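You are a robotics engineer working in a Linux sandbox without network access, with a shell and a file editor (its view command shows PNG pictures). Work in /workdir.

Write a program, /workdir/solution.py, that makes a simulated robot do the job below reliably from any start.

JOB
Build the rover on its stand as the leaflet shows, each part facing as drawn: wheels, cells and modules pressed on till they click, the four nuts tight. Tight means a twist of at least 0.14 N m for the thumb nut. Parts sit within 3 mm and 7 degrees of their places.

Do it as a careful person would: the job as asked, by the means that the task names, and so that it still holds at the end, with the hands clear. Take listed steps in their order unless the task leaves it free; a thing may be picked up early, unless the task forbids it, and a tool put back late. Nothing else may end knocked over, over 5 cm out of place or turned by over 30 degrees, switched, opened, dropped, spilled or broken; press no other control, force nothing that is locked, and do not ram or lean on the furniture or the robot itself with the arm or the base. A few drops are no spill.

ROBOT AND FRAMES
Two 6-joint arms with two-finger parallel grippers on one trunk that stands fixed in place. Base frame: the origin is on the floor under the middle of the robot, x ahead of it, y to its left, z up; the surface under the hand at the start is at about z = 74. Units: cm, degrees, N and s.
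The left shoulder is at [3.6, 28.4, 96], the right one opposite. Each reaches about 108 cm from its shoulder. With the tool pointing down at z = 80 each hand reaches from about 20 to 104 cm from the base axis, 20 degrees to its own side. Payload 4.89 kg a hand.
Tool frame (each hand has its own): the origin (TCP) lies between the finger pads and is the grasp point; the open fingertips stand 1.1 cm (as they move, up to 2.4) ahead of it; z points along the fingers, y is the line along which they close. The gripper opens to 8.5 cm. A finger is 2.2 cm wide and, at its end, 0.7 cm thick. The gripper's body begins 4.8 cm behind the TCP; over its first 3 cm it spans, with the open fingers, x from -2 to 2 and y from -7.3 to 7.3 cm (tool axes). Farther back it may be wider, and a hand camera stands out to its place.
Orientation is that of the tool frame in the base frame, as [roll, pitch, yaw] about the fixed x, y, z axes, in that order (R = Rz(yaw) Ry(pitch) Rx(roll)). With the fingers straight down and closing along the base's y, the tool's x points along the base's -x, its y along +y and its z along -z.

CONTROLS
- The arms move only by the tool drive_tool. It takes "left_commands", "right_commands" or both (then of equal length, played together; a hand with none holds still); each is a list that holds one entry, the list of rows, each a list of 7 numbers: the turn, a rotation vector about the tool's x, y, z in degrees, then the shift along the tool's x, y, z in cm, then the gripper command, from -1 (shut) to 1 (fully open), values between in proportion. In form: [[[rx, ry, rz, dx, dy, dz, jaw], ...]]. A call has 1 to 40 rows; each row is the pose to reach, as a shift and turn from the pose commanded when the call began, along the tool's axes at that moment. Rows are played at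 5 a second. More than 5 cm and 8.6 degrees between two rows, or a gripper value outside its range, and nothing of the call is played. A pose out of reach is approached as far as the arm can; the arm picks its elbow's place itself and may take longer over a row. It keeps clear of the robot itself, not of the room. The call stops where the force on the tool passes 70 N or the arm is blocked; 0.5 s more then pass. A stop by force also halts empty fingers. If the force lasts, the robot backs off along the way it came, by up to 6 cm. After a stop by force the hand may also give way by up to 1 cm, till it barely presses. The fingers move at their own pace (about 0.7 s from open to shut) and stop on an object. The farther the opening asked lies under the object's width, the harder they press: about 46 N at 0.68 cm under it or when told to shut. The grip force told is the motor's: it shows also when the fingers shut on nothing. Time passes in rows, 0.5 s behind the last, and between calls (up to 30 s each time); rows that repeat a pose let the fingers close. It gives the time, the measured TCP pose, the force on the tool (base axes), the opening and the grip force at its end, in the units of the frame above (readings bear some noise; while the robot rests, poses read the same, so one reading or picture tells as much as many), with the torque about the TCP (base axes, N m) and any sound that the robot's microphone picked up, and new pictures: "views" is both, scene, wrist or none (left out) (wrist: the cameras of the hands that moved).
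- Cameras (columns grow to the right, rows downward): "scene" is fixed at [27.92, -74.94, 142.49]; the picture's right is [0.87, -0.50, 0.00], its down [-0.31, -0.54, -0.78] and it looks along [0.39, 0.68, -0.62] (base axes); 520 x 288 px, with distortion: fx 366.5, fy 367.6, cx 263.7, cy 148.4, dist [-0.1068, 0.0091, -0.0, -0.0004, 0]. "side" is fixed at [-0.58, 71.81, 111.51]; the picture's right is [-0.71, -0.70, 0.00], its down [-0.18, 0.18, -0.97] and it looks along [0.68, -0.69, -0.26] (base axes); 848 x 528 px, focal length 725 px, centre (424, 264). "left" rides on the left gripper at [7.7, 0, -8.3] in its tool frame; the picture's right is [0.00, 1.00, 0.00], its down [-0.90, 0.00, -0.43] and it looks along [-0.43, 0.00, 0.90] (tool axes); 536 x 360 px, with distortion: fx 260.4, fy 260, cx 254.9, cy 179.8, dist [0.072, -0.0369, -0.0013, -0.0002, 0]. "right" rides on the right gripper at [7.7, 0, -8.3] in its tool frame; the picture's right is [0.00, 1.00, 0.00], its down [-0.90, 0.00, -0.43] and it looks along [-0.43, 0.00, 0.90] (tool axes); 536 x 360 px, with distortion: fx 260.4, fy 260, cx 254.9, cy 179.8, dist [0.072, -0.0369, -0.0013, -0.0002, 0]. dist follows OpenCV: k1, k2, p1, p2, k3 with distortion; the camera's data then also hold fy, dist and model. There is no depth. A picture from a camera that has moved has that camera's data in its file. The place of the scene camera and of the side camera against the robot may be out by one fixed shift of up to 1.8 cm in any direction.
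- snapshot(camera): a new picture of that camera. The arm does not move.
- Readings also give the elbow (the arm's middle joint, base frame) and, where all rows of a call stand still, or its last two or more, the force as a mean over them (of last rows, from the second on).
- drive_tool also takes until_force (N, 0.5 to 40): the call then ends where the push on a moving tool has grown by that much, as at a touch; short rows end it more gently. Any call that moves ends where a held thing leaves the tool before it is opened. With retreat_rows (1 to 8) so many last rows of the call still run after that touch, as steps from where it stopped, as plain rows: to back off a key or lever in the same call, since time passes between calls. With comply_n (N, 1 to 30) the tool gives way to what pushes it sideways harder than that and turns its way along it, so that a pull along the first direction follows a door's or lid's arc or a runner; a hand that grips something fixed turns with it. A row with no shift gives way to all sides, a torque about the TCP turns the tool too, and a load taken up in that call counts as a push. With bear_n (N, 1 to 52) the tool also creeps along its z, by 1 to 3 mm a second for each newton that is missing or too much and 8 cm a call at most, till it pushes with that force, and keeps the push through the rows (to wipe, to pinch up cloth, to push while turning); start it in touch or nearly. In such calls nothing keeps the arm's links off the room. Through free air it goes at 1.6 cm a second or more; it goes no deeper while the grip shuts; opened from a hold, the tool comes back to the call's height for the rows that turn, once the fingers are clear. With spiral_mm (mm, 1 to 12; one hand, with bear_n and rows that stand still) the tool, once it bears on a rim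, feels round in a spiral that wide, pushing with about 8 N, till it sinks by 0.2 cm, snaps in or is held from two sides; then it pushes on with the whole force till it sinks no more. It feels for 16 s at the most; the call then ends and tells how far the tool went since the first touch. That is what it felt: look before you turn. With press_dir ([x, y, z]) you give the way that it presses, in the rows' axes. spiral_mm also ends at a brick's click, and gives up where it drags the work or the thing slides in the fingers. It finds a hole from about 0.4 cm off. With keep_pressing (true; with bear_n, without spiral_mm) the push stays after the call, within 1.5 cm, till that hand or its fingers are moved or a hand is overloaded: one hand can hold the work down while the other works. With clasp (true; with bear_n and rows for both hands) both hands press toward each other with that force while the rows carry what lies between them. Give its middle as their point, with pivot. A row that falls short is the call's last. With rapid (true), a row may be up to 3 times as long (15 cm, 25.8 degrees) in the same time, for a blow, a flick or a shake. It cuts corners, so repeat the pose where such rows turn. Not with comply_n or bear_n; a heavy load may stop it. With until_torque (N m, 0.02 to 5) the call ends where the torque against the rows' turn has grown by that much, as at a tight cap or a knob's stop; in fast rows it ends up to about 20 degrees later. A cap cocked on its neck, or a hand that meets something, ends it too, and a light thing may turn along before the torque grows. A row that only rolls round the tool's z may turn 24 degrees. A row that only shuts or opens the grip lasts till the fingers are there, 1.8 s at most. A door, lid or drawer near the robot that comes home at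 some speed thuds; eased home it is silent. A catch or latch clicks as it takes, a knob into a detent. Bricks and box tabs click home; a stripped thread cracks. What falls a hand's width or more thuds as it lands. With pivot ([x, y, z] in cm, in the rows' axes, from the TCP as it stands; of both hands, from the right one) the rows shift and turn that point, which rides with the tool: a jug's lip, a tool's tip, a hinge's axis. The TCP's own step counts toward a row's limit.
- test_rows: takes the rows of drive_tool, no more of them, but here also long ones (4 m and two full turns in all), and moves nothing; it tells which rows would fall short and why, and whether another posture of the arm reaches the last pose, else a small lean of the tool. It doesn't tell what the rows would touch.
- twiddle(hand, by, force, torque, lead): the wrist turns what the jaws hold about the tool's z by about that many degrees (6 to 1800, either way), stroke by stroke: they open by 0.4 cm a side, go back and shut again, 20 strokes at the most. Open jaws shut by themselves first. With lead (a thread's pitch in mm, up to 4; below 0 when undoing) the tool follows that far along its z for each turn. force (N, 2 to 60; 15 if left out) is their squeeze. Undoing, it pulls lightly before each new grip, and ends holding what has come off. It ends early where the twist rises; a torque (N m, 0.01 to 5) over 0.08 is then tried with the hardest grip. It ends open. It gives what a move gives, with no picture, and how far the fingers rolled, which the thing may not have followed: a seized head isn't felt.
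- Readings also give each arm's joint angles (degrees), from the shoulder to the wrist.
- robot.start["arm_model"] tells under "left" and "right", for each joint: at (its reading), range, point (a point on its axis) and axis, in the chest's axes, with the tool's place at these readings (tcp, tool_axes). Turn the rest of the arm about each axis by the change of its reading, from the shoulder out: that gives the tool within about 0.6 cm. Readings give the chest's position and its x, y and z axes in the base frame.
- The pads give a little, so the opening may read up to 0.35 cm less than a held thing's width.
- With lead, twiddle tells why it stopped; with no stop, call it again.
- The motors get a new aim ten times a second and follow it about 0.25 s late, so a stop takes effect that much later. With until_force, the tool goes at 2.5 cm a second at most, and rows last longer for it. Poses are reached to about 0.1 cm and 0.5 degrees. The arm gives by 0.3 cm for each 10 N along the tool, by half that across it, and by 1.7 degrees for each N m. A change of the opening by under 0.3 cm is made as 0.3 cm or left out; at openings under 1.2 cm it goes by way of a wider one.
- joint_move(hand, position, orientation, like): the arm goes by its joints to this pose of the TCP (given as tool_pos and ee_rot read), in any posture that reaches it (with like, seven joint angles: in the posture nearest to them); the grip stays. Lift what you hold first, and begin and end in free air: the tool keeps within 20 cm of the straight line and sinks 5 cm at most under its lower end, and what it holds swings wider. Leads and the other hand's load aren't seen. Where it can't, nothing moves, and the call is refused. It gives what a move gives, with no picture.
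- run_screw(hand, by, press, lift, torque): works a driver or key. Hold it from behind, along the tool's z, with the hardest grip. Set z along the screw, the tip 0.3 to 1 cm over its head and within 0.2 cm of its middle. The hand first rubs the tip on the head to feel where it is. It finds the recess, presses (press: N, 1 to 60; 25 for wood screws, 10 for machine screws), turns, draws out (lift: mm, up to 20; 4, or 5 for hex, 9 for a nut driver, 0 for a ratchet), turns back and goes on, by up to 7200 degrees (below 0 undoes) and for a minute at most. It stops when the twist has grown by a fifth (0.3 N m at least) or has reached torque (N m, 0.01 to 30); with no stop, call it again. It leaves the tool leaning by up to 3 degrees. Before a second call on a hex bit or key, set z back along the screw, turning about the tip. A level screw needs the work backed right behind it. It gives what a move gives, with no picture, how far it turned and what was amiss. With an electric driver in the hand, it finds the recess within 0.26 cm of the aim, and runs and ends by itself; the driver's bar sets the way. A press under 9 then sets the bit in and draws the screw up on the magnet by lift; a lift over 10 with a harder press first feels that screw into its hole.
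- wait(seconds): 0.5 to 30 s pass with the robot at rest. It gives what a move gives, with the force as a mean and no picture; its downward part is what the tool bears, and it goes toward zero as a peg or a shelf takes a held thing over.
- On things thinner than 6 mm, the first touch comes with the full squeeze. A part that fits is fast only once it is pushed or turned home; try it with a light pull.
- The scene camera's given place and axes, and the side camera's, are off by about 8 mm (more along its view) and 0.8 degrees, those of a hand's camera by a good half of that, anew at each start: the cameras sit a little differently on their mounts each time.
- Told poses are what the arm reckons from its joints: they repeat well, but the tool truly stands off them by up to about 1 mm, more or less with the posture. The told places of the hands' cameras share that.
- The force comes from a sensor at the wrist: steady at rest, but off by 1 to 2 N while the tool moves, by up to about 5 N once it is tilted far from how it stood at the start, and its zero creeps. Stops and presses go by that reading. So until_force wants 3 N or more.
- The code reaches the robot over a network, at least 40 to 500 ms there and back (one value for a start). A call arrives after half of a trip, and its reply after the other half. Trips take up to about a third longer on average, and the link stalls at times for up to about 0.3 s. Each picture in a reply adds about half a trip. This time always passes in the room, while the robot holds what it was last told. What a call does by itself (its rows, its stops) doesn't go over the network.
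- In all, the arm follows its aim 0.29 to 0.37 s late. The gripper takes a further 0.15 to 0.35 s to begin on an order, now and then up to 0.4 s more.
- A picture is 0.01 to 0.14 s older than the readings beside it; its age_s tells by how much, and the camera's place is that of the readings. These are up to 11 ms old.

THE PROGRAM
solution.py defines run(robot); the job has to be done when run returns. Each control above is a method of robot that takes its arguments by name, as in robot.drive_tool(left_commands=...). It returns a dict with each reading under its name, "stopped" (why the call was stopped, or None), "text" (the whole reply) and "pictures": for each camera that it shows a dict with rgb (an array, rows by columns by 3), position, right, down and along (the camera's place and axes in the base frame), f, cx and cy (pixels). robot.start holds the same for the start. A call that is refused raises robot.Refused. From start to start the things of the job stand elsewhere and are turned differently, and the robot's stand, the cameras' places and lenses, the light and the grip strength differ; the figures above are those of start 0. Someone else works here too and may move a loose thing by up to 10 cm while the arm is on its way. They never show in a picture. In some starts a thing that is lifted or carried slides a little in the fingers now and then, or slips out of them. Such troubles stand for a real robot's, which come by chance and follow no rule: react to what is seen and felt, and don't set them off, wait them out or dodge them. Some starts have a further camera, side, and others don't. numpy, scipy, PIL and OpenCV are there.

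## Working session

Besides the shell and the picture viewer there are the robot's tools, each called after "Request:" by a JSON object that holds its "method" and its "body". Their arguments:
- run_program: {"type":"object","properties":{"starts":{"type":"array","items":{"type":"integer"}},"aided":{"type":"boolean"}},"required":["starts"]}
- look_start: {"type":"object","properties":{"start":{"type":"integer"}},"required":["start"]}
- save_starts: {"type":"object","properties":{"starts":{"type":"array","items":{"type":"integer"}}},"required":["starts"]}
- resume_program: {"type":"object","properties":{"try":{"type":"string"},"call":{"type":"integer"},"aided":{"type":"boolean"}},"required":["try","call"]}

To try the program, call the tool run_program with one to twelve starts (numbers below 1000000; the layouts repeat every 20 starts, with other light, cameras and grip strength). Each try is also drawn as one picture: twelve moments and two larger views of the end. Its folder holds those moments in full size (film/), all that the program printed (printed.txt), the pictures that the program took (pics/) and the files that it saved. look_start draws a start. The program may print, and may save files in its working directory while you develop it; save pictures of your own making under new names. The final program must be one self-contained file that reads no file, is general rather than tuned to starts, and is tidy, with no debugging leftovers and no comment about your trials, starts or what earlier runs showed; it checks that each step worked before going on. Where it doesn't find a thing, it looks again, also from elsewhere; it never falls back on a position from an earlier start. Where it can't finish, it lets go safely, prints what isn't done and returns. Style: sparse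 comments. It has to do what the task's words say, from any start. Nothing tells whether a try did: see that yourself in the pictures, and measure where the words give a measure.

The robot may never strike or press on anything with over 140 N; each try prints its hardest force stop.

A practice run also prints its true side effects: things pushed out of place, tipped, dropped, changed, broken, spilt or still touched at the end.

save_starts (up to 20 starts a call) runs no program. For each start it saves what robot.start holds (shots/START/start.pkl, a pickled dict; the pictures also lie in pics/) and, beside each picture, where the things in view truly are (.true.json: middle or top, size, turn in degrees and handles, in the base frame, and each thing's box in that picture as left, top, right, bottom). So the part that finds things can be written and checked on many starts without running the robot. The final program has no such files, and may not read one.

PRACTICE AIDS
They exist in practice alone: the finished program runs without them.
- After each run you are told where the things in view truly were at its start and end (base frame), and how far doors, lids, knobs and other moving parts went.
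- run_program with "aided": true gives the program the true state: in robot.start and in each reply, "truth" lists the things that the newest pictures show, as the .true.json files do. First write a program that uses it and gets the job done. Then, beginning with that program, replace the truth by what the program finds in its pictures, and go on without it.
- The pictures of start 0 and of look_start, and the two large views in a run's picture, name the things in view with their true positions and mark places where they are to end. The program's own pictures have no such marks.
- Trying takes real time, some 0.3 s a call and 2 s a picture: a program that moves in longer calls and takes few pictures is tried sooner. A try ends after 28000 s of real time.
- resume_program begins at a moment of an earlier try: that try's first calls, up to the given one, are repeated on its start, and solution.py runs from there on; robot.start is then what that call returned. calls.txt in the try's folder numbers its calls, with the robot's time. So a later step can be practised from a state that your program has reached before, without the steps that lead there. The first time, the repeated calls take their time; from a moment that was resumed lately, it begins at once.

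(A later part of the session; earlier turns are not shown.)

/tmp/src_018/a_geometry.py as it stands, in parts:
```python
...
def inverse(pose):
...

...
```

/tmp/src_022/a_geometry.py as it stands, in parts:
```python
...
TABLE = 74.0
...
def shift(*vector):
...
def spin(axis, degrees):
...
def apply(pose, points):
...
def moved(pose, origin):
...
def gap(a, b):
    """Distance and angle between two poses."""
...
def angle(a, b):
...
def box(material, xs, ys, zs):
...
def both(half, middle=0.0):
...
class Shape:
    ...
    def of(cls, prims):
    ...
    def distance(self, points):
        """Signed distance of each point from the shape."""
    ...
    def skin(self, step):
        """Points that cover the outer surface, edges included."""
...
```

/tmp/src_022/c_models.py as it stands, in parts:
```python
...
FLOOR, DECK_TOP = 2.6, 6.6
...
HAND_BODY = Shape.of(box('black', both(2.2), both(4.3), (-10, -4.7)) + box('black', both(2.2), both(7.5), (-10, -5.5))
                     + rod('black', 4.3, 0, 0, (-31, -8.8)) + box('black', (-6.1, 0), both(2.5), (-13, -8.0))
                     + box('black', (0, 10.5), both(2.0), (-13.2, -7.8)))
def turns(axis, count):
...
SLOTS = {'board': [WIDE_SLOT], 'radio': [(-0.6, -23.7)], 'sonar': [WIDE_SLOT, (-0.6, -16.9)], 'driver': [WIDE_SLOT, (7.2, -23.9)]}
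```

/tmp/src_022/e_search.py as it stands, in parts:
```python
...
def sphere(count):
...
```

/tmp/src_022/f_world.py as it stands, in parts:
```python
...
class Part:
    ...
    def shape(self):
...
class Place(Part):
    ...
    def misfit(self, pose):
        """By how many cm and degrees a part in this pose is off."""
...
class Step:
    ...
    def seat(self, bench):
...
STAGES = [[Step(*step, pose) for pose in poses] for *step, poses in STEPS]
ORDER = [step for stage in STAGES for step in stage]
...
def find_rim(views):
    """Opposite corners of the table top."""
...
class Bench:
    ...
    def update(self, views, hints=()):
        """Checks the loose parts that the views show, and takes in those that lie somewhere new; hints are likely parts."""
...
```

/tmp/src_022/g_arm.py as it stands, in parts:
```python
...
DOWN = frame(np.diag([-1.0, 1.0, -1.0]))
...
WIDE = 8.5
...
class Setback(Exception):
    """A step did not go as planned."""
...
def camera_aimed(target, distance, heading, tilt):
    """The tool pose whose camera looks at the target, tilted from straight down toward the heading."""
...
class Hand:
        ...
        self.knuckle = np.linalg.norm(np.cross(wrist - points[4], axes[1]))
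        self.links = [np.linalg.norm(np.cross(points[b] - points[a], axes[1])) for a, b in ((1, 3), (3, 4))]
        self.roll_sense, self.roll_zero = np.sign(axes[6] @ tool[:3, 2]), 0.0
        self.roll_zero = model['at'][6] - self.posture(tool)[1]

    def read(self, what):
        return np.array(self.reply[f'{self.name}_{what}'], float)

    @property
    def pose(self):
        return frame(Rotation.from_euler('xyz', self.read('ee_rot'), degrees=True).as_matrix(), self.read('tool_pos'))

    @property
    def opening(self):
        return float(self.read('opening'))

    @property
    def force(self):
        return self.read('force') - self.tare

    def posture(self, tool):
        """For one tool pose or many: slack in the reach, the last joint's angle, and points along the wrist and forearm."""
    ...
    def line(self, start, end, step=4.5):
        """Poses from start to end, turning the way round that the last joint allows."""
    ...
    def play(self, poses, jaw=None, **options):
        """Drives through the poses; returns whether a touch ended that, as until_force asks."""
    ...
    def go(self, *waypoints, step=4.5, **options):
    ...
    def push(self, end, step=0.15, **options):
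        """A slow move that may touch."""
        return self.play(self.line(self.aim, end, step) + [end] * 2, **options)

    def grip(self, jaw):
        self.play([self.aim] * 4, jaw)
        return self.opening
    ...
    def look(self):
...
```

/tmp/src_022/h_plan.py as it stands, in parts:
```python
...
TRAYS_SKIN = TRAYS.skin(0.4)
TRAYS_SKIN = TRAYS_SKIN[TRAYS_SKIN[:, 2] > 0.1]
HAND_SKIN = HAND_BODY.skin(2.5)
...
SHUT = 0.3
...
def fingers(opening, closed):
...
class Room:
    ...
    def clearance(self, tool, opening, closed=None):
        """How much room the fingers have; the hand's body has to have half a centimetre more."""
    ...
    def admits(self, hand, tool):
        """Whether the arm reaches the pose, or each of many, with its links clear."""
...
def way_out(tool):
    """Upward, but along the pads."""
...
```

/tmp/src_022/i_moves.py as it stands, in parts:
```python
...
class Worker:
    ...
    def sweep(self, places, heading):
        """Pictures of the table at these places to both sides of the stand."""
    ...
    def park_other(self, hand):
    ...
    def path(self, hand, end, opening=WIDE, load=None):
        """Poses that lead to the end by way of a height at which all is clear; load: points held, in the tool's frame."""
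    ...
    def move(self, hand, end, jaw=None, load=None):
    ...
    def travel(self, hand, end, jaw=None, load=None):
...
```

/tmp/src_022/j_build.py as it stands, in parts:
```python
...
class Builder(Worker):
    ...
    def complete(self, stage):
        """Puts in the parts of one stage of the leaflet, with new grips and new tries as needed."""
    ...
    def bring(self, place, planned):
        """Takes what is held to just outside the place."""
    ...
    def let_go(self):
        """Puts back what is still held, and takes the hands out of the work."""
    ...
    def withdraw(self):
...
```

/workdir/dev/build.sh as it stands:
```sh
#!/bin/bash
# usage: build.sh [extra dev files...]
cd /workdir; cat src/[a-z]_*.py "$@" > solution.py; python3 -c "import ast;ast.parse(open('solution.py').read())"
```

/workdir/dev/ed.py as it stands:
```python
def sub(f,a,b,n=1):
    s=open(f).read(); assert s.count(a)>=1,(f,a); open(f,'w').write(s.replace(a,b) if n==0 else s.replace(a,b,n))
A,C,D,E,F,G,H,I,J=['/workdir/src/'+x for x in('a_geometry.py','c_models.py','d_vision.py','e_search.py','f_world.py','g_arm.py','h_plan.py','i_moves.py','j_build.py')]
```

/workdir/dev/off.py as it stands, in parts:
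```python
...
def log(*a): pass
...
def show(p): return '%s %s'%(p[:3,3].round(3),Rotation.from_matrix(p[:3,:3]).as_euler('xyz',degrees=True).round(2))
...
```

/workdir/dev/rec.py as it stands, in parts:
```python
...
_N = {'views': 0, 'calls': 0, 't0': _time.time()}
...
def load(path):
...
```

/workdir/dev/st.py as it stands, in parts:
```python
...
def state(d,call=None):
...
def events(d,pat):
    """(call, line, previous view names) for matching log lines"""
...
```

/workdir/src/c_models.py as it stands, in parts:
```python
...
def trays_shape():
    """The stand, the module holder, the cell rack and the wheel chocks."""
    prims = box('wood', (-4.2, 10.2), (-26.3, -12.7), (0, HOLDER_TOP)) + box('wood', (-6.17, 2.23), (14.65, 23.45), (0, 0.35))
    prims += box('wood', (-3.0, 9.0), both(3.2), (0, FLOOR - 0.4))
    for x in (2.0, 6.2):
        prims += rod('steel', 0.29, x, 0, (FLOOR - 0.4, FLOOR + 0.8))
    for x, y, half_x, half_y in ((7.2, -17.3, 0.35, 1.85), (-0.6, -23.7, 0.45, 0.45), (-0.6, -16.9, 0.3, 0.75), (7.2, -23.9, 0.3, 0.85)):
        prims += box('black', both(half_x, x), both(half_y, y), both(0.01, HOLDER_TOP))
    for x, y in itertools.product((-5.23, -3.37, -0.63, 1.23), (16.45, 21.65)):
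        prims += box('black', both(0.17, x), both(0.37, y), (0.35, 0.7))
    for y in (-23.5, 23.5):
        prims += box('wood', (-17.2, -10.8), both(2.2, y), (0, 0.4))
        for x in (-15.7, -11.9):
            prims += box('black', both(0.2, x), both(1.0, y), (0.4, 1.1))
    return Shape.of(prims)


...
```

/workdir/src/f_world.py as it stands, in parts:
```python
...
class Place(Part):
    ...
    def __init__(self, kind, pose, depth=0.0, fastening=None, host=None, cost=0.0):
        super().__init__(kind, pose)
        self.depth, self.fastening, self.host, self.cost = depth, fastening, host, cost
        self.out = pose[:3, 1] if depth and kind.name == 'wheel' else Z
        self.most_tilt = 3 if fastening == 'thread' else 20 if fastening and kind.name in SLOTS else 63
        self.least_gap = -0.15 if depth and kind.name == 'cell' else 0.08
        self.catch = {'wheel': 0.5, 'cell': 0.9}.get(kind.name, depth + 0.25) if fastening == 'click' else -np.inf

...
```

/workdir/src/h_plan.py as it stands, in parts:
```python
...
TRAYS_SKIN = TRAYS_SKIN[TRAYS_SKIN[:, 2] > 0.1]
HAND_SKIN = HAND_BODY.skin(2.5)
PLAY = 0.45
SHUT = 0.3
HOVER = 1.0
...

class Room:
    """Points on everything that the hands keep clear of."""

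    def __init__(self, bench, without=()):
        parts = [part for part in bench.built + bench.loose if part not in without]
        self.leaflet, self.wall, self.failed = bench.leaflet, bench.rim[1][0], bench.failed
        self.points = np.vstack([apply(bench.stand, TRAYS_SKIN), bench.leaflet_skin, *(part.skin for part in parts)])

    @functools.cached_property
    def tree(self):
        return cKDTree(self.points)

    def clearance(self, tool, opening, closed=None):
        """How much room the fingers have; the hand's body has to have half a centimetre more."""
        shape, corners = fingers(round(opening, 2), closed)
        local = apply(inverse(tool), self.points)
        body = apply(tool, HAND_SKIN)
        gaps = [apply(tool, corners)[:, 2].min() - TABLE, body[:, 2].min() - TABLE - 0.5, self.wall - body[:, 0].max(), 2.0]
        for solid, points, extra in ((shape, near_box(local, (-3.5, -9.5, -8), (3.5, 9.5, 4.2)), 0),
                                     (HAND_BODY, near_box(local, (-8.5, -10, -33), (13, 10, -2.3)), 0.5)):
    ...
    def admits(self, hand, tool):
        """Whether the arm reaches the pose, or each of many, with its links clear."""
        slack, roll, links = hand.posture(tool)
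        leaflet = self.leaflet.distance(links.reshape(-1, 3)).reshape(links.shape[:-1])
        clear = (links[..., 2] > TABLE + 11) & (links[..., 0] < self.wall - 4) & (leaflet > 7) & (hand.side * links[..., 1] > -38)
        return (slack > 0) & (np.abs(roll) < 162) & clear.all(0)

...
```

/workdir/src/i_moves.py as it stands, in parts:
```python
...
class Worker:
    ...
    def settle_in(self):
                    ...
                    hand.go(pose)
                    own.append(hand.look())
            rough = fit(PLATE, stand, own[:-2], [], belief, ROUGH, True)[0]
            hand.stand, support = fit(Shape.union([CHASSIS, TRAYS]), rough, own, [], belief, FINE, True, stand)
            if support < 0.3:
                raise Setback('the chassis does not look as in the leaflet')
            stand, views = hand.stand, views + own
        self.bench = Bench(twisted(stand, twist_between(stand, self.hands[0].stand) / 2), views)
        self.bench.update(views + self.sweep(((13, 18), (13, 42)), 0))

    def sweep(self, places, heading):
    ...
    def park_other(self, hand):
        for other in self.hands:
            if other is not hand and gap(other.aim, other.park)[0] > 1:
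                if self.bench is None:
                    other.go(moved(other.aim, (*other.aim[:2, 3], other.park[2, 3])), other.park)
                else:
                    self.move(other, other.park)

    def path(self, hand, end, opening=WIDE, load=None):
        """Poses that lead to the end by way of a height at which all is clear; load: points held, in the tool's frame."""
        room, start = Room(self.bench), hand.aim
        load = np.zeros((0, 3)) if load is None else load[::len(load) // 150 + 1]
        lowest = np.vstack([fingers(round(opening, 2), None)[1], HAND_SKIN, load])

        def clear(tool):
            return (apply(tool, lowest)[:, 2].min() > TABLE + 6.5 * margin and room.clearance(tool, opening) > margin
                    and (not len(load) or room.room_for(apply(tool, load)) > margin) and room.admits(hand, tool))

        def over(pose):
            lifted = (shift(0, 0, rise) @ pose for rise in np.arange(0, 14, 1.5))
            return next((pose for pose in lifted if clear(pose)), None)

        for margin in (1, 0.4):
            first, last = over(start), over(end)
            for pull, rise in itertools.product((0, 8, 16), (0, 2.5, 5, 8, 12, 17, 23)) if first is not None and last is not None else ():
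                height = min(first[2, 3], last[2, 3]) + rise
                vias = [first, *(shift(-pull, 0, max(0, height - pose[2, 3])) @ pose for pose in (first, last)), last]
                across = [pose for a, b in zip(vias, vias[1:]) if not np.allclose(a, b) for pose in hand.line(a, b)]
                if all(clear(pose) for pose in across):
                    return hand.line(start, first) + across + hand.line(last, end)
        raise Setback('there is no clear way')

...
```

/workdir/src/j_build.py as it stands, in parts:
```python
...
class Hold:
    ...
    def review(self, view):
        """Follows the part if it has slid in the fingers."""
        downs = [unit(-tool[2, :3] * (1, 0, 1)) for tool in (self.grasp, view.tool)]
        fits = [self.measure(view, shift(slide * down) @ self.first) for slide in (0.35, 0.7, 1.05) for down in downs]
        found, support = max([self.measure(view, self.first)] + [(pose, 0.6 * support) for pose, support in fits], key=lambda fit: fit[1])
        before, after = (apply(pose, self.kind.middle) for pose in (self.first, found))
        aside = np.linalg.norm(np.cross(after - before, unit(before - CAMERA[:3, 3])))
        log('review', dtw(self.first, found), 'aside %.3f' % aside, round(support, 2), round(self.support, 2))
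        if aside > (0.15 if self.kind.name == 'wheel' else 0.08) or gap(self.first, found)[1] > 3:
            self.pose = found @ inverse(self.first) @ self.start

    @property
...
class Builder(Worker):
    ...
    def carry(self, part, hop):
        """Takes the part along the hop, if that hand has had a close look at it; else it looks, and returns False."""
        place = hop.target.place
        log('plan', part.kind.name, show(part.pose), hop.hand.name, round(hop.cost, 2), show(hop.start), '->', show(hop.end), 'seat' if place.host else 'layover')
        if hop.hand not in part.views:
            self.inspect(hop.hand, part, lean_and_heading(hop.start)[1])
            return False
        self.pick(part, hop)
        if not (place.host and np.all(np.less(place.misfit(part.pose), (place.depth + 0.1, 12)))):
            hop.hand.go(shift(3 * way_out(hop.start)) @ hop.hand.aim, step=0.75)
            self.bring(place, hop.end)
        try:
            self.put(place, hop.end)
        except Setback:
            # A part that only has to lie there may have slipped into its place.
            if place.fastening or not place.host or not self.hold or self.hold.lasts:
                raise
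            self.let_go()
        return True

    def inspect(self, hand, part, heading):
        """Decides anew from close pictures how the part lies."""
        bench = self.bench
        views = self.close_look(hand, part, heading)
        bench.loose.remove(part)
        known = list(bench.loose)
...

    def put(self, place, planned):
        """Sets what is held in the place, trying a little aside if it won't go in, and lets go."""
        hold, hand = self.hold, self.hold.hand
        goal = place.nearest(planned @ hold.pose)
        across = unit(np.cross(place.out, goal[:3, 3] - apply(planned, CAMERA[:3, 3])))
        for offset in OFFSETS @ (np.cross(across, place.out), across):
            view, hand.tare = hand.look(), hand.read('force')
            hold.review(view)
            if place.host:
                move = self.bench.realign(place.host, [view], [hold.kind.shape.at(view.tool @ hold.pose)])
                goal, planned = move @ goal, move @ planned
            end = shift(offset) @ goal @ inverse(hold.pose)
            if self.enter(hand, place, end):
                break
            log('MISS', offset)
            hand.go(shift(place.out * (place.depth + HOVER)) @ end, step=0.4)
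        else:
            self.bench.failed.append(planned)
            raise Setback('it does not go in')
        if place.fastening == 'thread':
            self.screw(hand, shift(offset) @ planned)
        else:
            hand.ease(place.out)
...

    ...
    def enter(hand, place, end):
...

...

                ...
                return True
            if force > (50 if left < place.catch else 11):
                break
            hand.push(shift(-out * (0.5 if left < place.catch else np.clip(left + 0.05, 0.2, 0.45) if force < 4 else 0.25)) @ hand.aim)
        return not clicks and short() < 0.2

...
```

```bash
cd /workdir/dev && cat > /tmp/e1.py <<'EOF'
from ed import *
sub(I,"""        self.bench.update(views + self.sweep(((13, 18), (13, 42)), 0))
""","""        views += self.sweep(((13, 18), (13, 42)), 0)
        self.bench.rim = find_rim(views)
        self.bench.update(views)
""")
sub(H,"""HAND_SKIN = HAND_BODY.skin(2.5)
""","""HAND_SKIN = HAND_BODY.skin(2.5)
LINK_ROOM = np.array([8, 8, 7.5, 8, 9, 10.5, 10.5, 9, 9, 9, 11])
""")
sub(H,"""class Room:
    \"\"\"Points on everything that the hands keep clear of.\"\"\"

    def __init__(self, bench, without=()):
        parts = [part for part in bench.built + bench.loose if part not in without]
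        self.leaflet, self.wall, self.failed = bench.leaflet, bench.rim[1][0], bench.failed
        self.points = np.vstack([apply(bench.stand, TRAYS_SKIN), bench.leaflet_skin, *(part.skin for part in parts)])

    @functools.cached_property
    def tree(self):
        return cKDTree(self.points)
""","""def outline(hand, tool):
    \"\"\"Points on a hand in this pose and round the links of its arm.\"\"\"
    links = hand.posture(tool)[2][:, None] + (LINK_ROOM[:, None, None] - 2) * sphere(40)
    return np.vstack([apply(tool, np.vstack([HAND_SKIN, fingers(WIDE, SHUT)[1]])), *links])


class Room:
    \"\"\"Points on everything that the hands keep clear of, with the arms that stay at the work.\"\"\"

    def __init__(self, bench, without=(), staying=()):
        parts = [part for part in bench.built + bench.loose if part not in without]
        self.wall, self.failed = bench.rim[1][0], bench.failed
        self.points = np.vstack([apply(bench.stand, TRAYS_SKIN), bench.leaflet_skin, *(part.skin for part in parts),
                                 *(outline(hand, hand.aim) for hand in staying)])

    @functools.cached_property
    def tree(self):
        return cKDTree(self.points)

    @functools.cached_property
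    def coarse_tree(self):
        return cKDTree(self.points[::7])
""")
sub(H,"""        leaflet = self.leaflet.distance(links.reshape(-1, 3)).reshape(links.shape[:-1])
        clear = (links[..., 2] > TABLE + 11) & (links[..., 0] < self.wall - 4) & (leaflet > 7) & (hand.side * links[..., 1] > -38)
        return""","""        clear = (self.coarse_tree.query(links, distance_upper_bound=12)[0].T > LINK_ROOM).T
        clear &= (links[..., 2] > TABLE + 11) & (links[..., 0] < self.wall - 4) & (hand.side * links[..., 1] > -38)
        clear &= np.linalg.norm(links[..., :2] - hand.base[:2] * (1, -1), axis=-1) > 30
        return""")
s=open(H).read()
s+='''

def brace(bench, hand, presser):
    """A pose in which the shut fingers touch the deck's far end, well away from the hand that presses; or None."""
    deck = next(part for part in bench.built if part.kind.name == 'deck')
    room, other, tips = Room(bench, [deck], [presser]), cKDTree(outline(presser, presser.aim)), fingers(SHUT, None)[1]
    options = []
    for (x, y), heading, tilt, turn in itertools.product(((5.3, 4.4), (8.3, 1.5)), (90, 60, 120, 30), (15, 25, 35, 45), turns(Z, 4)):
        tool = moved(deck.pose, 0) @ spin(Z, hand.side * heading) @ spin(Y, tilt) @ DOWN @ turn
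        points = apply(tool, tips)
        tool = moved(tool, apply(deck.pose, (x, hand.side * y, 0)) - points[points[:, 2] < points[:, 2].min() + 0.05].mean(0))
        if all(room.admits(hand, pose) and room.clearance(pose, SHUT) > 0.3 for pose in (tool, shift(0, 0, 4) @ tool)):
            apart = other.query(outline(hand, tool))[0].min()
            options.append((tilt / 15 + (hand.posture(tool)[1] / 150) ** 2 - min(apart, 10), tool))
    return min(options, key=lambda option: option[0])[1] if options else None
'''
open(H,'w').write(s)
sub(I,"""        room, start = Room(self.bench), hand.aim
""","""        room, start = Room(self.bench, staying=[other for other in self.hands if other is not hand and not other.parked]), hand.aim
""")
sub(I,"if other is not hand and gap(other.aim, other.park)[0] > 1:","if other is not hand and not other.parked:")
sub(G,"""    @property
    def force(self):""","""    @property
    def parked(self):
        return gap(self.aim, self.park)[0] < 1

    @property
    def force(self):""")
sub(G,"""        return self.play(self.line(self.aim, end, step) + [end] * 2, **options)
""","""        self.play(self.line(self.aim, end, step) + [end] * 2, **options)
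        if 'leant on' in self.reply['text']:
            raise Setback(f'the {self.name} arm touches something')
""")
sub(J,"""        if aside > (0.15 if self.kind.name == 'wheel' else 0.08) or gap(self.first, found)[1] > 3:
            self.pose = found @ inverse(self.first) @ self.start
""","""        if gap(self.first, found)[1] > 7:
            self.pose = found @ inverse(self.first) @ self.start
        elif aside > 0.17:
            self.pose = shift(after - before) @ self.start
""")
sub(J,"""        if not (place.host and np.all(np.less(place.misfit(part.pose), (place.depth + 0.1, 12)))):
            hop.hand.go(shift(3 * way_out(hop.start)) @ hop.hand.aim, step=0.75)
            self.bring(place, hop.end)
        try:
            self.put(place, hop.end)
        except Setback:
            # A part that only has to lie there may have slipped into its place.
            if place.fastening or not place.host or not self.hold or self.hold.lasts:
                raise
            self.let_go()
        return True
""","""        try:
            if not (place.host and np.all(np.less(place.misfit(part.pose), (place.depth + 0.1, 12)))):
                hop.hand.go(shift(3 * way_out(hop.start)) @ hop.hand.aim, step=0.75)
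                self.bring(place, hop.end)
            if place.overhangs:
                self.hold_down(hop.hand)
            self.put(place, hop.end)
        except Setback:
            if self.hold and self.hold.lasts:
                self.bench.failed.append(hop.end)
                raise
            # A part that only has to lie there may have slipped into its place.
            if place.fastening or not place.host or not self.hold or gap(hop.hand.pose, hop.end)[0] > place.depth + 2:
                raise
            self.let_go()
        return True
""")
sub(J,"""        else:
            self.bench.failed.append(planned)
            raise Setback('it does not go in')""","""        else:
            raise Setback('it does not go in')""")
sub(J,"""    def put(self, place, planned):""","""    def hold_down(self, presser):
        \"\"\"Rests the other hand on the deck, so that a push beyond the stand's end doesn't tip the rover.\"\"\"
        hand = next(hand for hand in self.hands if hand is not presser)
        pose = brace(self.bench, hand, presser)
        log('brace', None if pose is None else show(pose))
        if pose is not None:
            self.move(hand, shift(0, 0, 1.5) @ pose, jaw=SHUT)
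            hand.go(shift(0, 0, -0.6) @ pose, step=0.2, until_force=4)
            hand.push(shift(0, 0, -0.12) @ hand.aim)

    def put(self, place, planned):""")
sub(J,"""            if force > (50 if left < place.catch else 11):
                break
""","""            if left < (-0.25 if place.kind.name in SLOTS else -1):
                raise Setback('the rover gives way')
            if force > (50 if left < place.catch else 11):
                break
""")
sub(F,"""        self.catch = {""","""        self.overhangs = host is not None and kind.name == 'sonar'
        self.catch = {""")
sub(C,"""    prims += box('wood', (-3.0, 9.0), both(3.2), (0, FLOOR - 0.4))""","""    prims += box('wood', (-5.6, 7.8), both(3.3), (0, FLOOR - 0.4))""")
EOF
PYTHONPATH=. python3 /tmp/e1.py
cat > t28.py <<'EOF'
from st import *
for d in sorted(glob.glob('/workdir/runs/02[02]_start*')):
    ev=[c for c,l,_ in events(d,'SAVED.*==== 17 sonar')]
    if not ev: continue
    w=state(d,ev[0]); b=w.bench; step=next(s for s in ORDER if s not in w.done); seat=step.seat(b); b.loose=[p for p in b.loose if p.kind.name!='sonar']
    out=[]
    for a in w.hands:
      o=next(h for h in w.hands if h is not a)
      for yaw in (0,180):
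        a.aim=seat.pose@shift(0.24,0,3.2+1.7)@spin(Z,yaw)@DOWN; o.aim=o.park
        if not Room(b).admits(a,a.aim): out.append('n/a'); continue
        t=time.time(); p=brace(b,o,a); t=time.time()-t
        if p is None: out.append('NONE'); continue
        sep=cKDTree(outline(a,a.aim)).query(outline(o,p))[0].min(); rel=inverse(seat.host.pose)@p
        try: n=len(w.path(o,shift(0,0,1.5)@p,WIDE)); o.aim=p; a.aim=shift(0,0,2.8)@a.aim; m=len(w.path(o,o.park,SHUT))
        except Setback as s: n=m=-1
        out.append('%s sep%.1f tilt%d at%s roll%d n%d/%d %.1fs'%(o.name[0],sep,angle(p[:3,2],-Z),rel[:2,3].round(0),o.posture(p)[1],n,m,t))
    print(d[-7:],b.stand[:2,3].round(0),' | '.join(out))
EOF
OMP_NUM_THREADS=1 python3 t28.py
```

```text
start10 [60. 13.] r sep5.0 tilt45 at[ 5. -5.] roll-157 n27/27 0.2s | r sep2.6 tilt45 at[ 5. -5.] roll22 n19/19 0.2s | l sep2.6 tilt44 at[5. 5.] roll-8 n14/14 0.2s | l sep2.6 tilt44 at[5. 5.] roll-8 n14/14 0.2s
start11 [55. 18.] r sep5.0 tilt45 at[ 5. -5.] roll-149 n27/27 0.2s | n/a | l sep2.6 tilt44 at[5. 5.] roll-17 n12/12 0.2s | l sep2.6 tilt44 at[5. 5.] roll-17 n13/12 0.2s
start12 [55.  3.] r sep3.8 tilt24 at[ 8. -2.] roll-160 n27/27 0.2s | r sep2.6 tilt24 at[ 8. -2.] roll19 n18/17 0.2s | l sep2.6 tilt45 at[5. 5.] roll4 n15/15 0.2s | l sep2.6 tilt45 at[5. 5.] roll4 n16/15 0.2s
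start13 [65.  8.] r sep5.2 tilt35 at[ 8. -2.] roll-160 n27/27 0.2s | r sep2.6 tilt25 at[ 8. -2.] roll20 n20/19 0.2s | l sep2.6 tilt44 at[5. 5.] roll-1 n15/15 0.2s | l sep2.6 tilt44 at[5. 5.] roll-1 n16/15 0.2s
start14 [60. 13.] r sep5.0 tilt45 at[ 5. -5.] roll-156 n27/27 0.2s | n/a | l sep2.6 tilt44 at[5. 5.] roll-9 n14/14 0.2s | l sep2.6 tilt44 at[5. 5.] roll-9 n14/14 0.2s
_start8 [70.  3.] r sep2.4 tilt25 at[ 8. -2.] roll15 n19/20 0.2s | r sep2.6 tilt25 at[ 8. -2.] roll15 n20/21 0.2s | l sep2.4 tilt24 at[8. 2.] roll12 n18/19 0.2s | l sep2.6 tilt24 at[8. 2.] roll12 n19/20 0.2s
start21 [60.  3.] r sep2.6 tilt44 at[ 5. -5.] roll11 n17/17 0.2s | r sep2.6 tilt44 at[ 5. -5.] roll11 n17/17 0.2s | l sep5.7 tilt45 at[6. 5.] roll-33 n16/16 0.2s | l sep3.5 tilt45 at[6. 5.] roll-33 n16/16 0.2s
start22 [55. -2.] r sep2.6 tilt45 at[ 5. -5.] roll4 n15/15 0.2s | r sep2.6 tilt45 at[ 5. -5.] roll4 n16/15 0.2s | l sep2.6 tilt44 at[5. 5.] roll12 n16/16 0.2s | l sep2.6 tilt44 at[5. 5.] roll12 n17/16 0.2s
start23 [55. 13.] r sep5.2 tilt35 at[ 8. -2.] roll-153 n27/27 0.2s | r sep2.6 tilt25 at[ 8. -2.] roll27 n20/19 0.2s | l sep2.4 tilt24 at[8. 2.] roll4 n15/15 0.2s | l sep2.6 tilt24 at[8. 2.] roll4 n15/14 0.2s
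start24 [55. 13.] r sep5.0 tilt45 at[ 5. -5.] roll-155 n27/27 0.2s | r sep2.6 tilt45 at[ 5. -5.] roll24 n19/18 0.2s | l sep3.0 tilt34 at[8. 2.] roll0 n14/16 0.2s | l sep3.0 tilt34 at[8. 2.] roll0 n16/15 0.2s
start25 [55.  8.] r sep5.0 tilt45 at[ 5. -5.] roll-161 n27/27 0.2s | r sep2.6 tilt45 at[ 5. -5.] roll18 n18/17 0.2s | l sep2.6 tilt44 at[5. 5.] roll-2 n14/14 0.2s | l sep2.6 tilt44 at[5. 5.] roll-2 n15/14 0.2s
start27 [70. 13.] r sep5.0 tilt45 at[ 5. -5.] roll-160 n27/27 0.2s | n/a | l sep2.6 tilt44 at[5. 5.] roll-6 n15/15 0.2s | l sep2.6 tilt44 at[5. 5.] roll-6 n15/15 0.2s
start36 [70. 13.] r sep5.0 tilt45 at[ 5. -5.] roll-160 n27/27 0.2s | n/a | l sep2.6 tilt44 at[5. 5.] roll-6 n15/15 0.2s | l sep2.6 tilt44 at[5. 5.] roll-6 n15/15 0.2s
start37 [65.  8.] r sep5.2 tilt35 at[ 8. -2.] roll-160 n27/27 0.2s | r sep2.6 tilt25 at[ 8. -2.] roll20 n20/19 0.2s | l sep2.4 tilt24 at[8. 2.] roll8 n17/18 0.2s | l sep2.6 tilt24 at[8. 2.] roll8 n17/18 0.2s
start39 [70.  3.] r sep3.0 tilt35 at[ 8. -2.] roll14 n19/20 0.2s | r sep3.0 tilt35 at[ 8. -2.] roll14 n20/20 0.2s | l sep2.6 tilt44 at[5. 5.] roll3 n17/17 0.2s | l sep2.6 tilt44 at[5. 5.] roll3 n17/17 0.2s
```

```bash
cd /workdir/dev && cat > t29.py <<'EOF'
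from st import *
d=glob.glob('/workdir/runs/022_start25')[0]
w=state(d,522); b=w.bench; step=next(s for s in ORDER if s not in w.done); seat=step.seat(b)
for a in w.hands:
  o=next(h for h in w.hands if h is not a)
  for yaw in (0,180):
    a.aim=seat.pose@shift(0.24,0,3.2+1.7)@spin(Z,yaw)@DOWN; o.aim=o.park
    p=brace(b,o,a); A_,B_=outline(a,a.aim),outline(o,p); dd,ii=cKDTree(A_).query(B_); j=dd.argmin()
    print(a.name,yaw,show(a.aim),show(p),dd[j].round(1),'A',ii[j],len(A_)-440,apply(inverse(a.aim),A_[ii[j]]).round(1),'B',j,apply(inverse(p),B_[j]).round(1))
EOF
OMP_NUM_THREADS=1 python3 t29.py
```

```text
left 0 [47.652  7.791 86.343] [ 179.95   -0.03 -179.4 ] [60.368  2.442 82.92 ] [-134.95    0.03    0.6 ] 5.0 A 54 306 [-2.2 -7.5 -5.5] B 2 [-6.1 -2.5 -8. ]
left 180 [47.652  7.791 86.343] [-179.95    0.03    0.6 ] [60.368  2.442 82.92 ] [ 134.95   -0.03 -179.4 ] 2.6 A 305 306 [ 1.9  7.5 -2. ] B 241 [10.5  2.  -7.8]
right 0 [47.652  7.791 86.343] [ 179.95   -0.03 -179.4 ] [60.252 13.414 82.93 ] [-135.05   -0.03 -179.4 ] 2.6 A 301 306 [-1.9  7.5 -2. ] B 233 [10.5 -2.  -7.8]
right 180 [47.652  7.791 86.343] [-179.95    0.03    0.6 ] [60.252 13.414 82.93 ] [-135.05   -0.03 -179.4 ] 2.6 A 271 306 [ 1.9 -7.5 -2. ] B 233 [10.5 -2.  -7.8]
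```

```bash
cd /workdir/dev && cat > /tmp/e2.py <<'EOF'
from ed import *
sub(H,"def outline(hand, tool):","def outline(hand, tool, opening):")
sub(H,"fingers(WIDE, SHUT)[1]])), *links])","fingers(round(opening, 1), None)[1]])), *links])")
sub(H,"*(outline(hand, hand.aim) for hand in staying)","*(outline(hand, hand.aim, hand.opening) for hand in staying)")
sub(H,"""    room, other, tips = Room(bench, [deck], [presser]), cKDTree(outline(presser, presser.aim)), fingers(SHUT, None)[1]
    options = []
""","""    room, other = Room(bench, [deck], [presser]), cKDTree(outline(presser, presser.aim, presser.opening))
    tips, options = fingers(SHUT, None)[1], []
""")
sub(H,"other.query(outline(hand, tool))","other.query(outline(hand, tool, SHUT))")
sub(H,"itertools.product(((5.3, 4.4), (8.3, 1.5)), (90, 60, 120, 30), (15, 25, 35, 45), turns(Z, 4)):","itertools.product(((5.5, 4.4), (8.3, 1.0)), (90, 65, 40), (15, 25, 35, 45), turns(Z, 8)):")
sub(H,"(tilt / 15 + (hand.posture(tool)[1] / 150) ** 2 - min(apart, 10), tool)","(tilt / 20 + (hand.posture(tool)[1] / 120) ** 2 - min(apart, 6), tool)")
sub(J,"""        if pose is not None:
            self.move(hand, shift(0, 0, 1.5) @ pose, jaw=SHUT)
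            hand.go(shift(0, 0, -0.6) @ pose, step=0.2, until_force=4)
            hand.push(shift(0, 0, -0.12) @ hand.aim)
""","""        if pose is None:
            return
        try:
            self.move(hand, shift(0, 0, 1.5) @ pose, jaw=SHUT)
            hand.go(shift(0, 0, -0.6) @ pose, step=0.2, until_force=4)
            hand.push(shift(0, 0, -0.12) @ hand.aim)
        except Setback:
            self.park_other(presser)
""")
EOF
PYTHONPATH=. python3 /tmp/e2.py; OMP_NUM_THREADS=1 python3 t28.py | cut -c1-230
```

```text
Traceback (most recent call last):
  File "/workdir/dev/t28.py", line 14, in <module>
    sep=cKDTree(outline(a,a.aim)).query(outline(o,p))[0].min(); rel=inverse(seat.host.pose)@p
                ~~~~~~~^^^^^^^^^
TypeError: outline() missing 1 required positional argument: 'opening'
```

```bash
cd /workdir/dev && cat px.py | head -60; OMP_NUM_THREADS=1 python3 sm.py 022_start20:146 022_start20:147 022_start38:145 022_start38:167 022_start25:197 022_start25:199 022_start36:187 022_start36:190 -r 180 -s 400 -n 4
```

```text
def resume(robot, path):
    _N['robot']=robot; old=load(path); w=Builder.__new__(Builder); w.__dict__.update(old.__dict__); b=w.bench
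    for h in w.hands: h.reply=robot.start
    if not b.built or b.built[0].kind.name!='chassis': b.built.insert(0,Part(KINDS['chassis'],b.stand))
    for p in b.loose+b.built: p.seen_by=None; p.views=[]
    return w
def goon(w,steps=None):
    for i in steps or range(len(w.bench.built)-1,len(ORDER)):
        log('==== SEAT',i,ORDER[i].kind.name); w.fill(ORDER[i])
        for p in w.bench.loose+w.bench.built: p.seen_by=None; p.views=[]
        save(w,ORDER[i].kind.name)
```

View /workdir/pics/m.png

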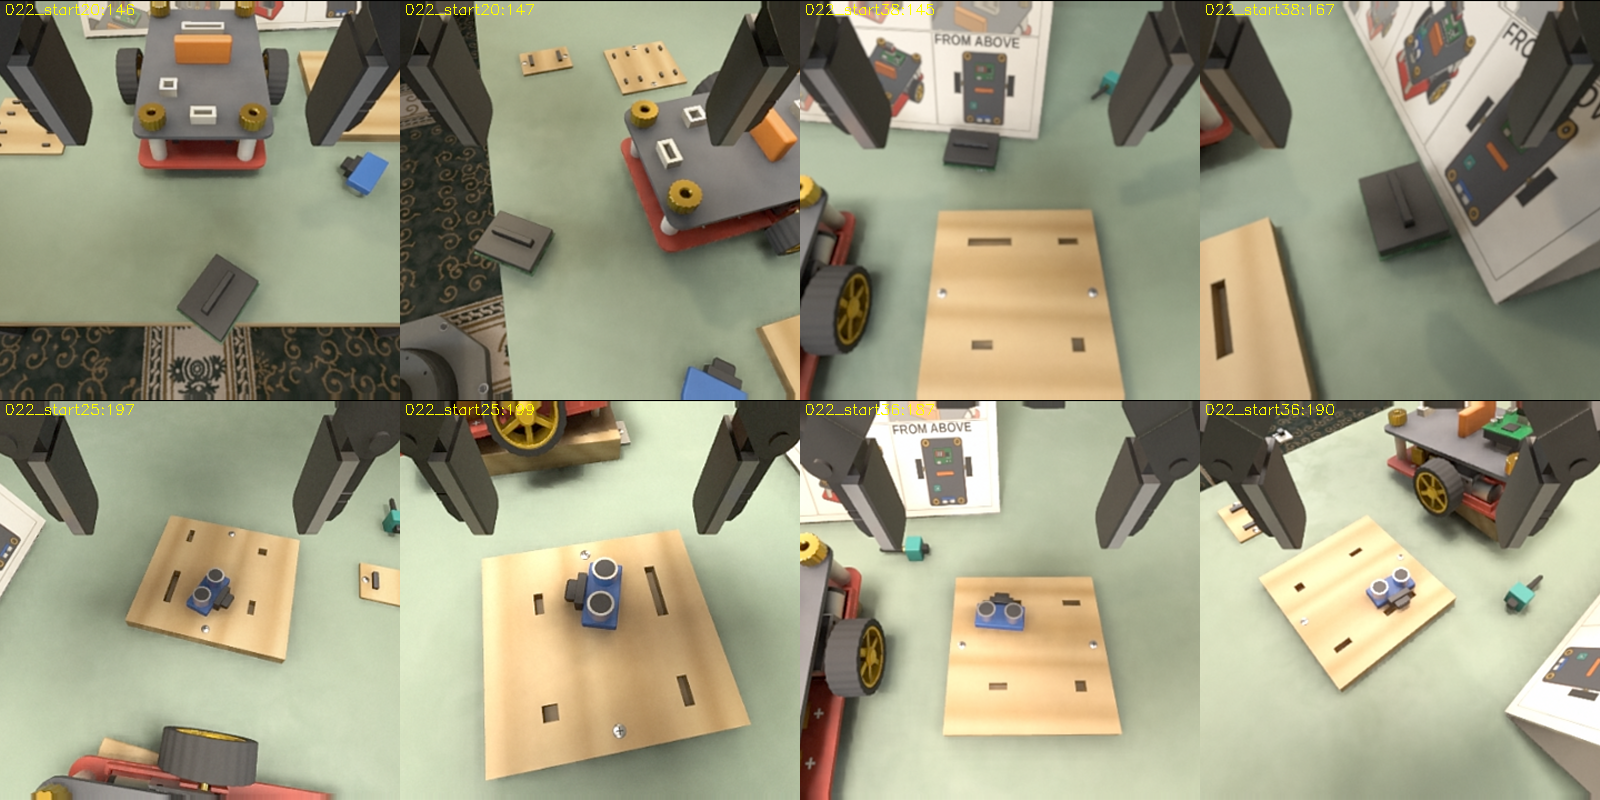

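```bash
cd /workdir/dev && sed -i 's/outline(a,a.aim)/outline(a,a.aim,4.4)/; s/outline(o,p)/outline(o,p,SHUT)/' t28.py && sed -i "s/o.aim=o.park$/o.aim=o.park; a.reply[a.name+'_opening']=4.4/" t28.py && OMP_NUM_THREADS=1 python3 t28.py | cut -c1-230
```

```text
start10 [60. 13.] r sep5.1 tilt45 at[ 6. -5.] roll-157 n27/27 0.3s | r sep2.9 tilt45 at[ 6. -5.] roll22 n19/19 0.3s | l sep2.9 tilt44 at[6. 5.] roll-8 n14/14 0.2s | l sep2.9 tilt44 at[6. 5.] roll-8 n14/14 0.3s
start11 [55. 18.] r sep5.7 tilt45 at[ 6. -5.] roll-5 n19/19 0.3s | n/a | l sep2.9 tilt44 at[6. 5.] roll-17 n12/12 0.2s | l sep2.9 tilt44 at[6. 5.] roll-17 n12/12 0.2s
start12 [55.  3.] r sep4.8 tilt34 at[ 8. -2.] roll-161 n27/27 0.3s | r sep3.0 tilt34 at[ 8. -2.] roll18 n17/17 0.3s | l sep2.9 tilt45 at[6. 5.] roll4 n15/15 0.3s | l sep2.9 tilt45 at[6. 5.] roll4 n15/15 0.3s
start13 [65.  8.] r sep4.8 tilt35 at[ 8. -2.] roll-160 n27/27 0.3s | r sep3.0 tilt35 at[ 8. -2.] roll19 n21/21 0.3s | l sep2.9 tilt44 at[5. 5.] roll-1 n15/15 0.3s | l sep2.9 tilt44 at[5. 5.] roll-1 n15/15 0.3s
start14 [60. 13.] r sep5.1 tilt45 at[ 6. -5.] roll-156 n27/27 0.3s | n/a | l sep5.7 tilt45 at[6. 5.] roll-38 n14/14 0.2s | l sep3.7 tilt45 at[6. 5.] roll-38 n14/14 0.2s
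_start8 [70.  3.] r sep3.0 tilt35 at[ 8. -2.] roll14 n19/20 0.2s | r sep3.0 tilt35 at[ 8. -2.] roll14 n20/20 0.2s | l sep3.0 tilt34 at[8. 2.] roll10 n18/19 0.2s | l sep3.0 tilt34 at[8. 2.] roll10 n19/19 0.2s
start21 [60.  3.] r sep2.9 tilt44 at[ 6. -5.] roll11 n17/17 0.3s | r sep2.9 tilt44 at[ 6. -5.] roll11 n17/17 0.3s | l sep5.7 tilt45 at[6. 5.] roll-28 n16/16 0.2s | l sep3.7 tilt45 at[6. 5.] roll-28 n16/16 0.3s
start22 [55. -2.] r sep2.9 tilt45 at[ 5. -5.] roll4 n15/15 0.3s | r sep2.9 tilt45 at[ 5. -5.] roll4 n15/15 0.3s | l sep5.7 tilt45 at[6. 5.] roll-21 n16/16 0.3s | l sep3.7 tilt45 at[6. 5.] roll-21 n16/16 0.3s
start23 [55. 13.] r sep4.8 tilt35 at[ 8. -2.] roll-152 n27/27 0.3s | r sep3.0 tilt35 at[ 8. -2.] roll27 n19/19 0.3s | l sep5.7 tilt44 at[6. 5.] roll-38 n13/13 0.2s | l sep3.7 tilt44 at[6. 5.] roll-38 n13/13 0.3s
start24 [55. 13.] r sep5.1 tilt45 at[ 6. -5.] roll-155 n27/27 0.3s | r sep2.9 tilt45 at[ 6. -5.] roll24 n18/18 0.3s | l sep2.9 tilt44 at[6. 5.] roll-9 n13/13 0.2s | l sep2.9 tilt44 at[6. 5.] roll-9 n13/13 0.2s
start25 [55.  8.] r sep5.1 tilt45 at[ 6. -5.] roll-161 n27/27 0.3s | r sep2.9 tilt45 at[ 6. -5.] roll18 n17/17 0.3s | l sep2.9 tilt44 at[6. 5.] roll-2 n14/14 0.3s | l sep2.9 tilt44 at[6. 5.] roll-2 n14/14 0.3s
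start27 [70. 13.] r sep5.7 tilt45 at[ 6. -5.] roll-15 n20/20 0.2s | n/a | l sep2.9 tilt44 at[5. 5.] roll-6 n15/15 0.2s | l sep2.9 tilt44 at[5. 5.] roll-6 n15/15 0.2s
start36 [70. 13.] r sep5.1 tilt45 at[ 5. -5.] roll-160 n27/27 0.2s | n/a | l sep5.7 tilt44 at[6. 5.] roll-36 n15/15 0.2s | l sep3.7 tilt44 at[6. 5.] roll-36 n15/15 0.2s
start37 [65.  8.] r sep4.8 tilt35 at[ 8. -2.] roll-160 n27/27 0.3s | r sep3.0 tilt35 at[ 8. -2.] roll19 n21/21 0.3s | l sep3.0 tilt34 at[8. 2.] roll5 n17/18 0.3s | l sep3.0 tilt34 at[8. 2.] roll5 n18/18 0.3s
start39 [70.  3.] r sep2.9 tilt45 at[ 6. -5.] roll10 n18/18 0.3s | r sep2.9 tilt45 at[ 6. -5.] roll10 n18/18 0.3s | l sep5.7 tilt45 at[6. 5.] roll-29 n17/17 0.3s | l sep3.7 tilt45 at[6. 5.] roll-29 n17/17 0.3s
```

```bash
cd /workdir && cat > dev/res.py <<'EOF'


def resumed(robot, path):
    _N['robot'] = robot; w = load(path)
    for h in w.hands: h.reply = robot.start
    return w


def run(robot):
    w = resumed(robot, RESUME)
    try:
        for stage in STAGES:
            if w_until is None or len(w.done) < w_until: w.complete(stage)
        print('The rover is built.')
        if w_after: w_after(w)
    except Setback as setback: print('Stopped', setback)
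    except BaseException: log(_tb.format_exc()); raise
    finally: w.withdraw(); log('END')
w_until = w_after = None
EOF
cat > /tmp/r.py <<'EOF'
RESUME = '/workdir/runs/022_start25/state0522.pk'
def w_after(w):
    b = w.bench; c = apply(b.built[0].pose, (0, 0, 6))
    for hand, heading, tilt, d in ((0, 0, 0, 30), (0, 0, 40, 27), (0, -50, 50, 27), (1, 50, 50, 27), (1, 0, 15, 22)):
        h = w.hands[hand]; pose = camera_aimed(c, d, heading, tilt)
        try: w.travel(h, pose, jaw=WIDE); h.look()
        except Setback as s: log('nolook', s)
EOF
dev/build.sh dev/rec.py dev/res.py /tmp/r.py; ls runs/022_start25/state05*
```

```text
runs/022_start25/state0522.pk
```

Request:
{"method": "resume_program", "body": {"try": "022_start25", "call": 522}}

```text
start 25: the program ran to its end; ended at 1937 s after 104 calls; force stops 0; side effects: none; picture: runs/023_start25/film.png
truly, at the start (base frame, cm): rover motor middle [41.7, 21.2, 75.2], turned -23.0 degrees; rover motor middle [38.2, -1.5, 75.2], turned 151.0 degrees; deck spacer middle [35.5, 20.6, 75.8], turned 110.0 degrees; deck spacer middle [64.7, 27.5, 75.8], turned 42.0 degrees; deck spacer middle [62.5, 37.6, 75.8], turned -170.0 degrees; deck spacer middle [75.7, 31.7, 75.8], turned -41.0 degrees; rover deck middle [63.8, -33.7, 75.4], turned 79.0 degrees; rover wheel middle [41.2, 31.4, 77.2], turned 0.0 degrees; rover wheel middle [41.2, -15.4, 77.2], turned 180.0 degrees; rover cell middle [68.2, 9.7, 74.9], turned 104.0 degrees; rover cell middle [50.7, 40.4, 74.9], turned -148.0 degrees; thumb nut middle [45.0, -5.5, 74.6], turned 3.0 degrees; thumb nut middle [38.9, -7.6, 74.6], turned -43.0 degrees; thumb nut middle [48.7, -24.4, 74.6], turned -144.0 degrees; thumb nut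 middle [43.9, -35.2, 74.6], turned 31.0 degrees; control board middle [68.5, -7.3, 75.2], turned 12.0 degrees
truly, at the end (base frame, cm): rover motor middle [58.5, 13.4, 77.8], turned 90.0 degrees; rover motor middle [58.6, 2.6, 77.8], turned 90.0 degrees; deck spacer middle [46.7, 11.9, 78.4], turned 94.0 degrees; deck spacer middle [46.8, 3.9, 78.4], turned 57.0 degrees; deck spacer middle [63.4, 12.6, 78.4], turned 175.0 degrees; deck spacer middle [63.4, 3.4, 78.4], turned 33.0 degrees; rover deck middle [55.0, 7.9, 81.6], turned -90.0 degrees; rover wheel middle [56.4, 15.3, 77.7], turned 28.0 degrees; rover wheel middle [56.5, 0.6, 77.7], turned 160.0 degrees; rover cell middle [52.6, 8.0, 77.7], turned -90.0 degrees; rover cell middle [49.4, 7.9, 77.7], turned -90.0 degrees; thumb nut middle [46.8, 3.9, 81.2], turned -10.0 degrees; thumb nut middle [46.7, 11.9, 81.2], turned -47.0 degrees; thumb nut middle [63.3, 12.6, 81.2], turned -134.0 degrees; thumb nut middle [63.4, 3.4, 81.2], turned 59.0 degrees; control board middle [59.8, 7.9, 81.9], turned -90.0 degrees
The rover is built.
```

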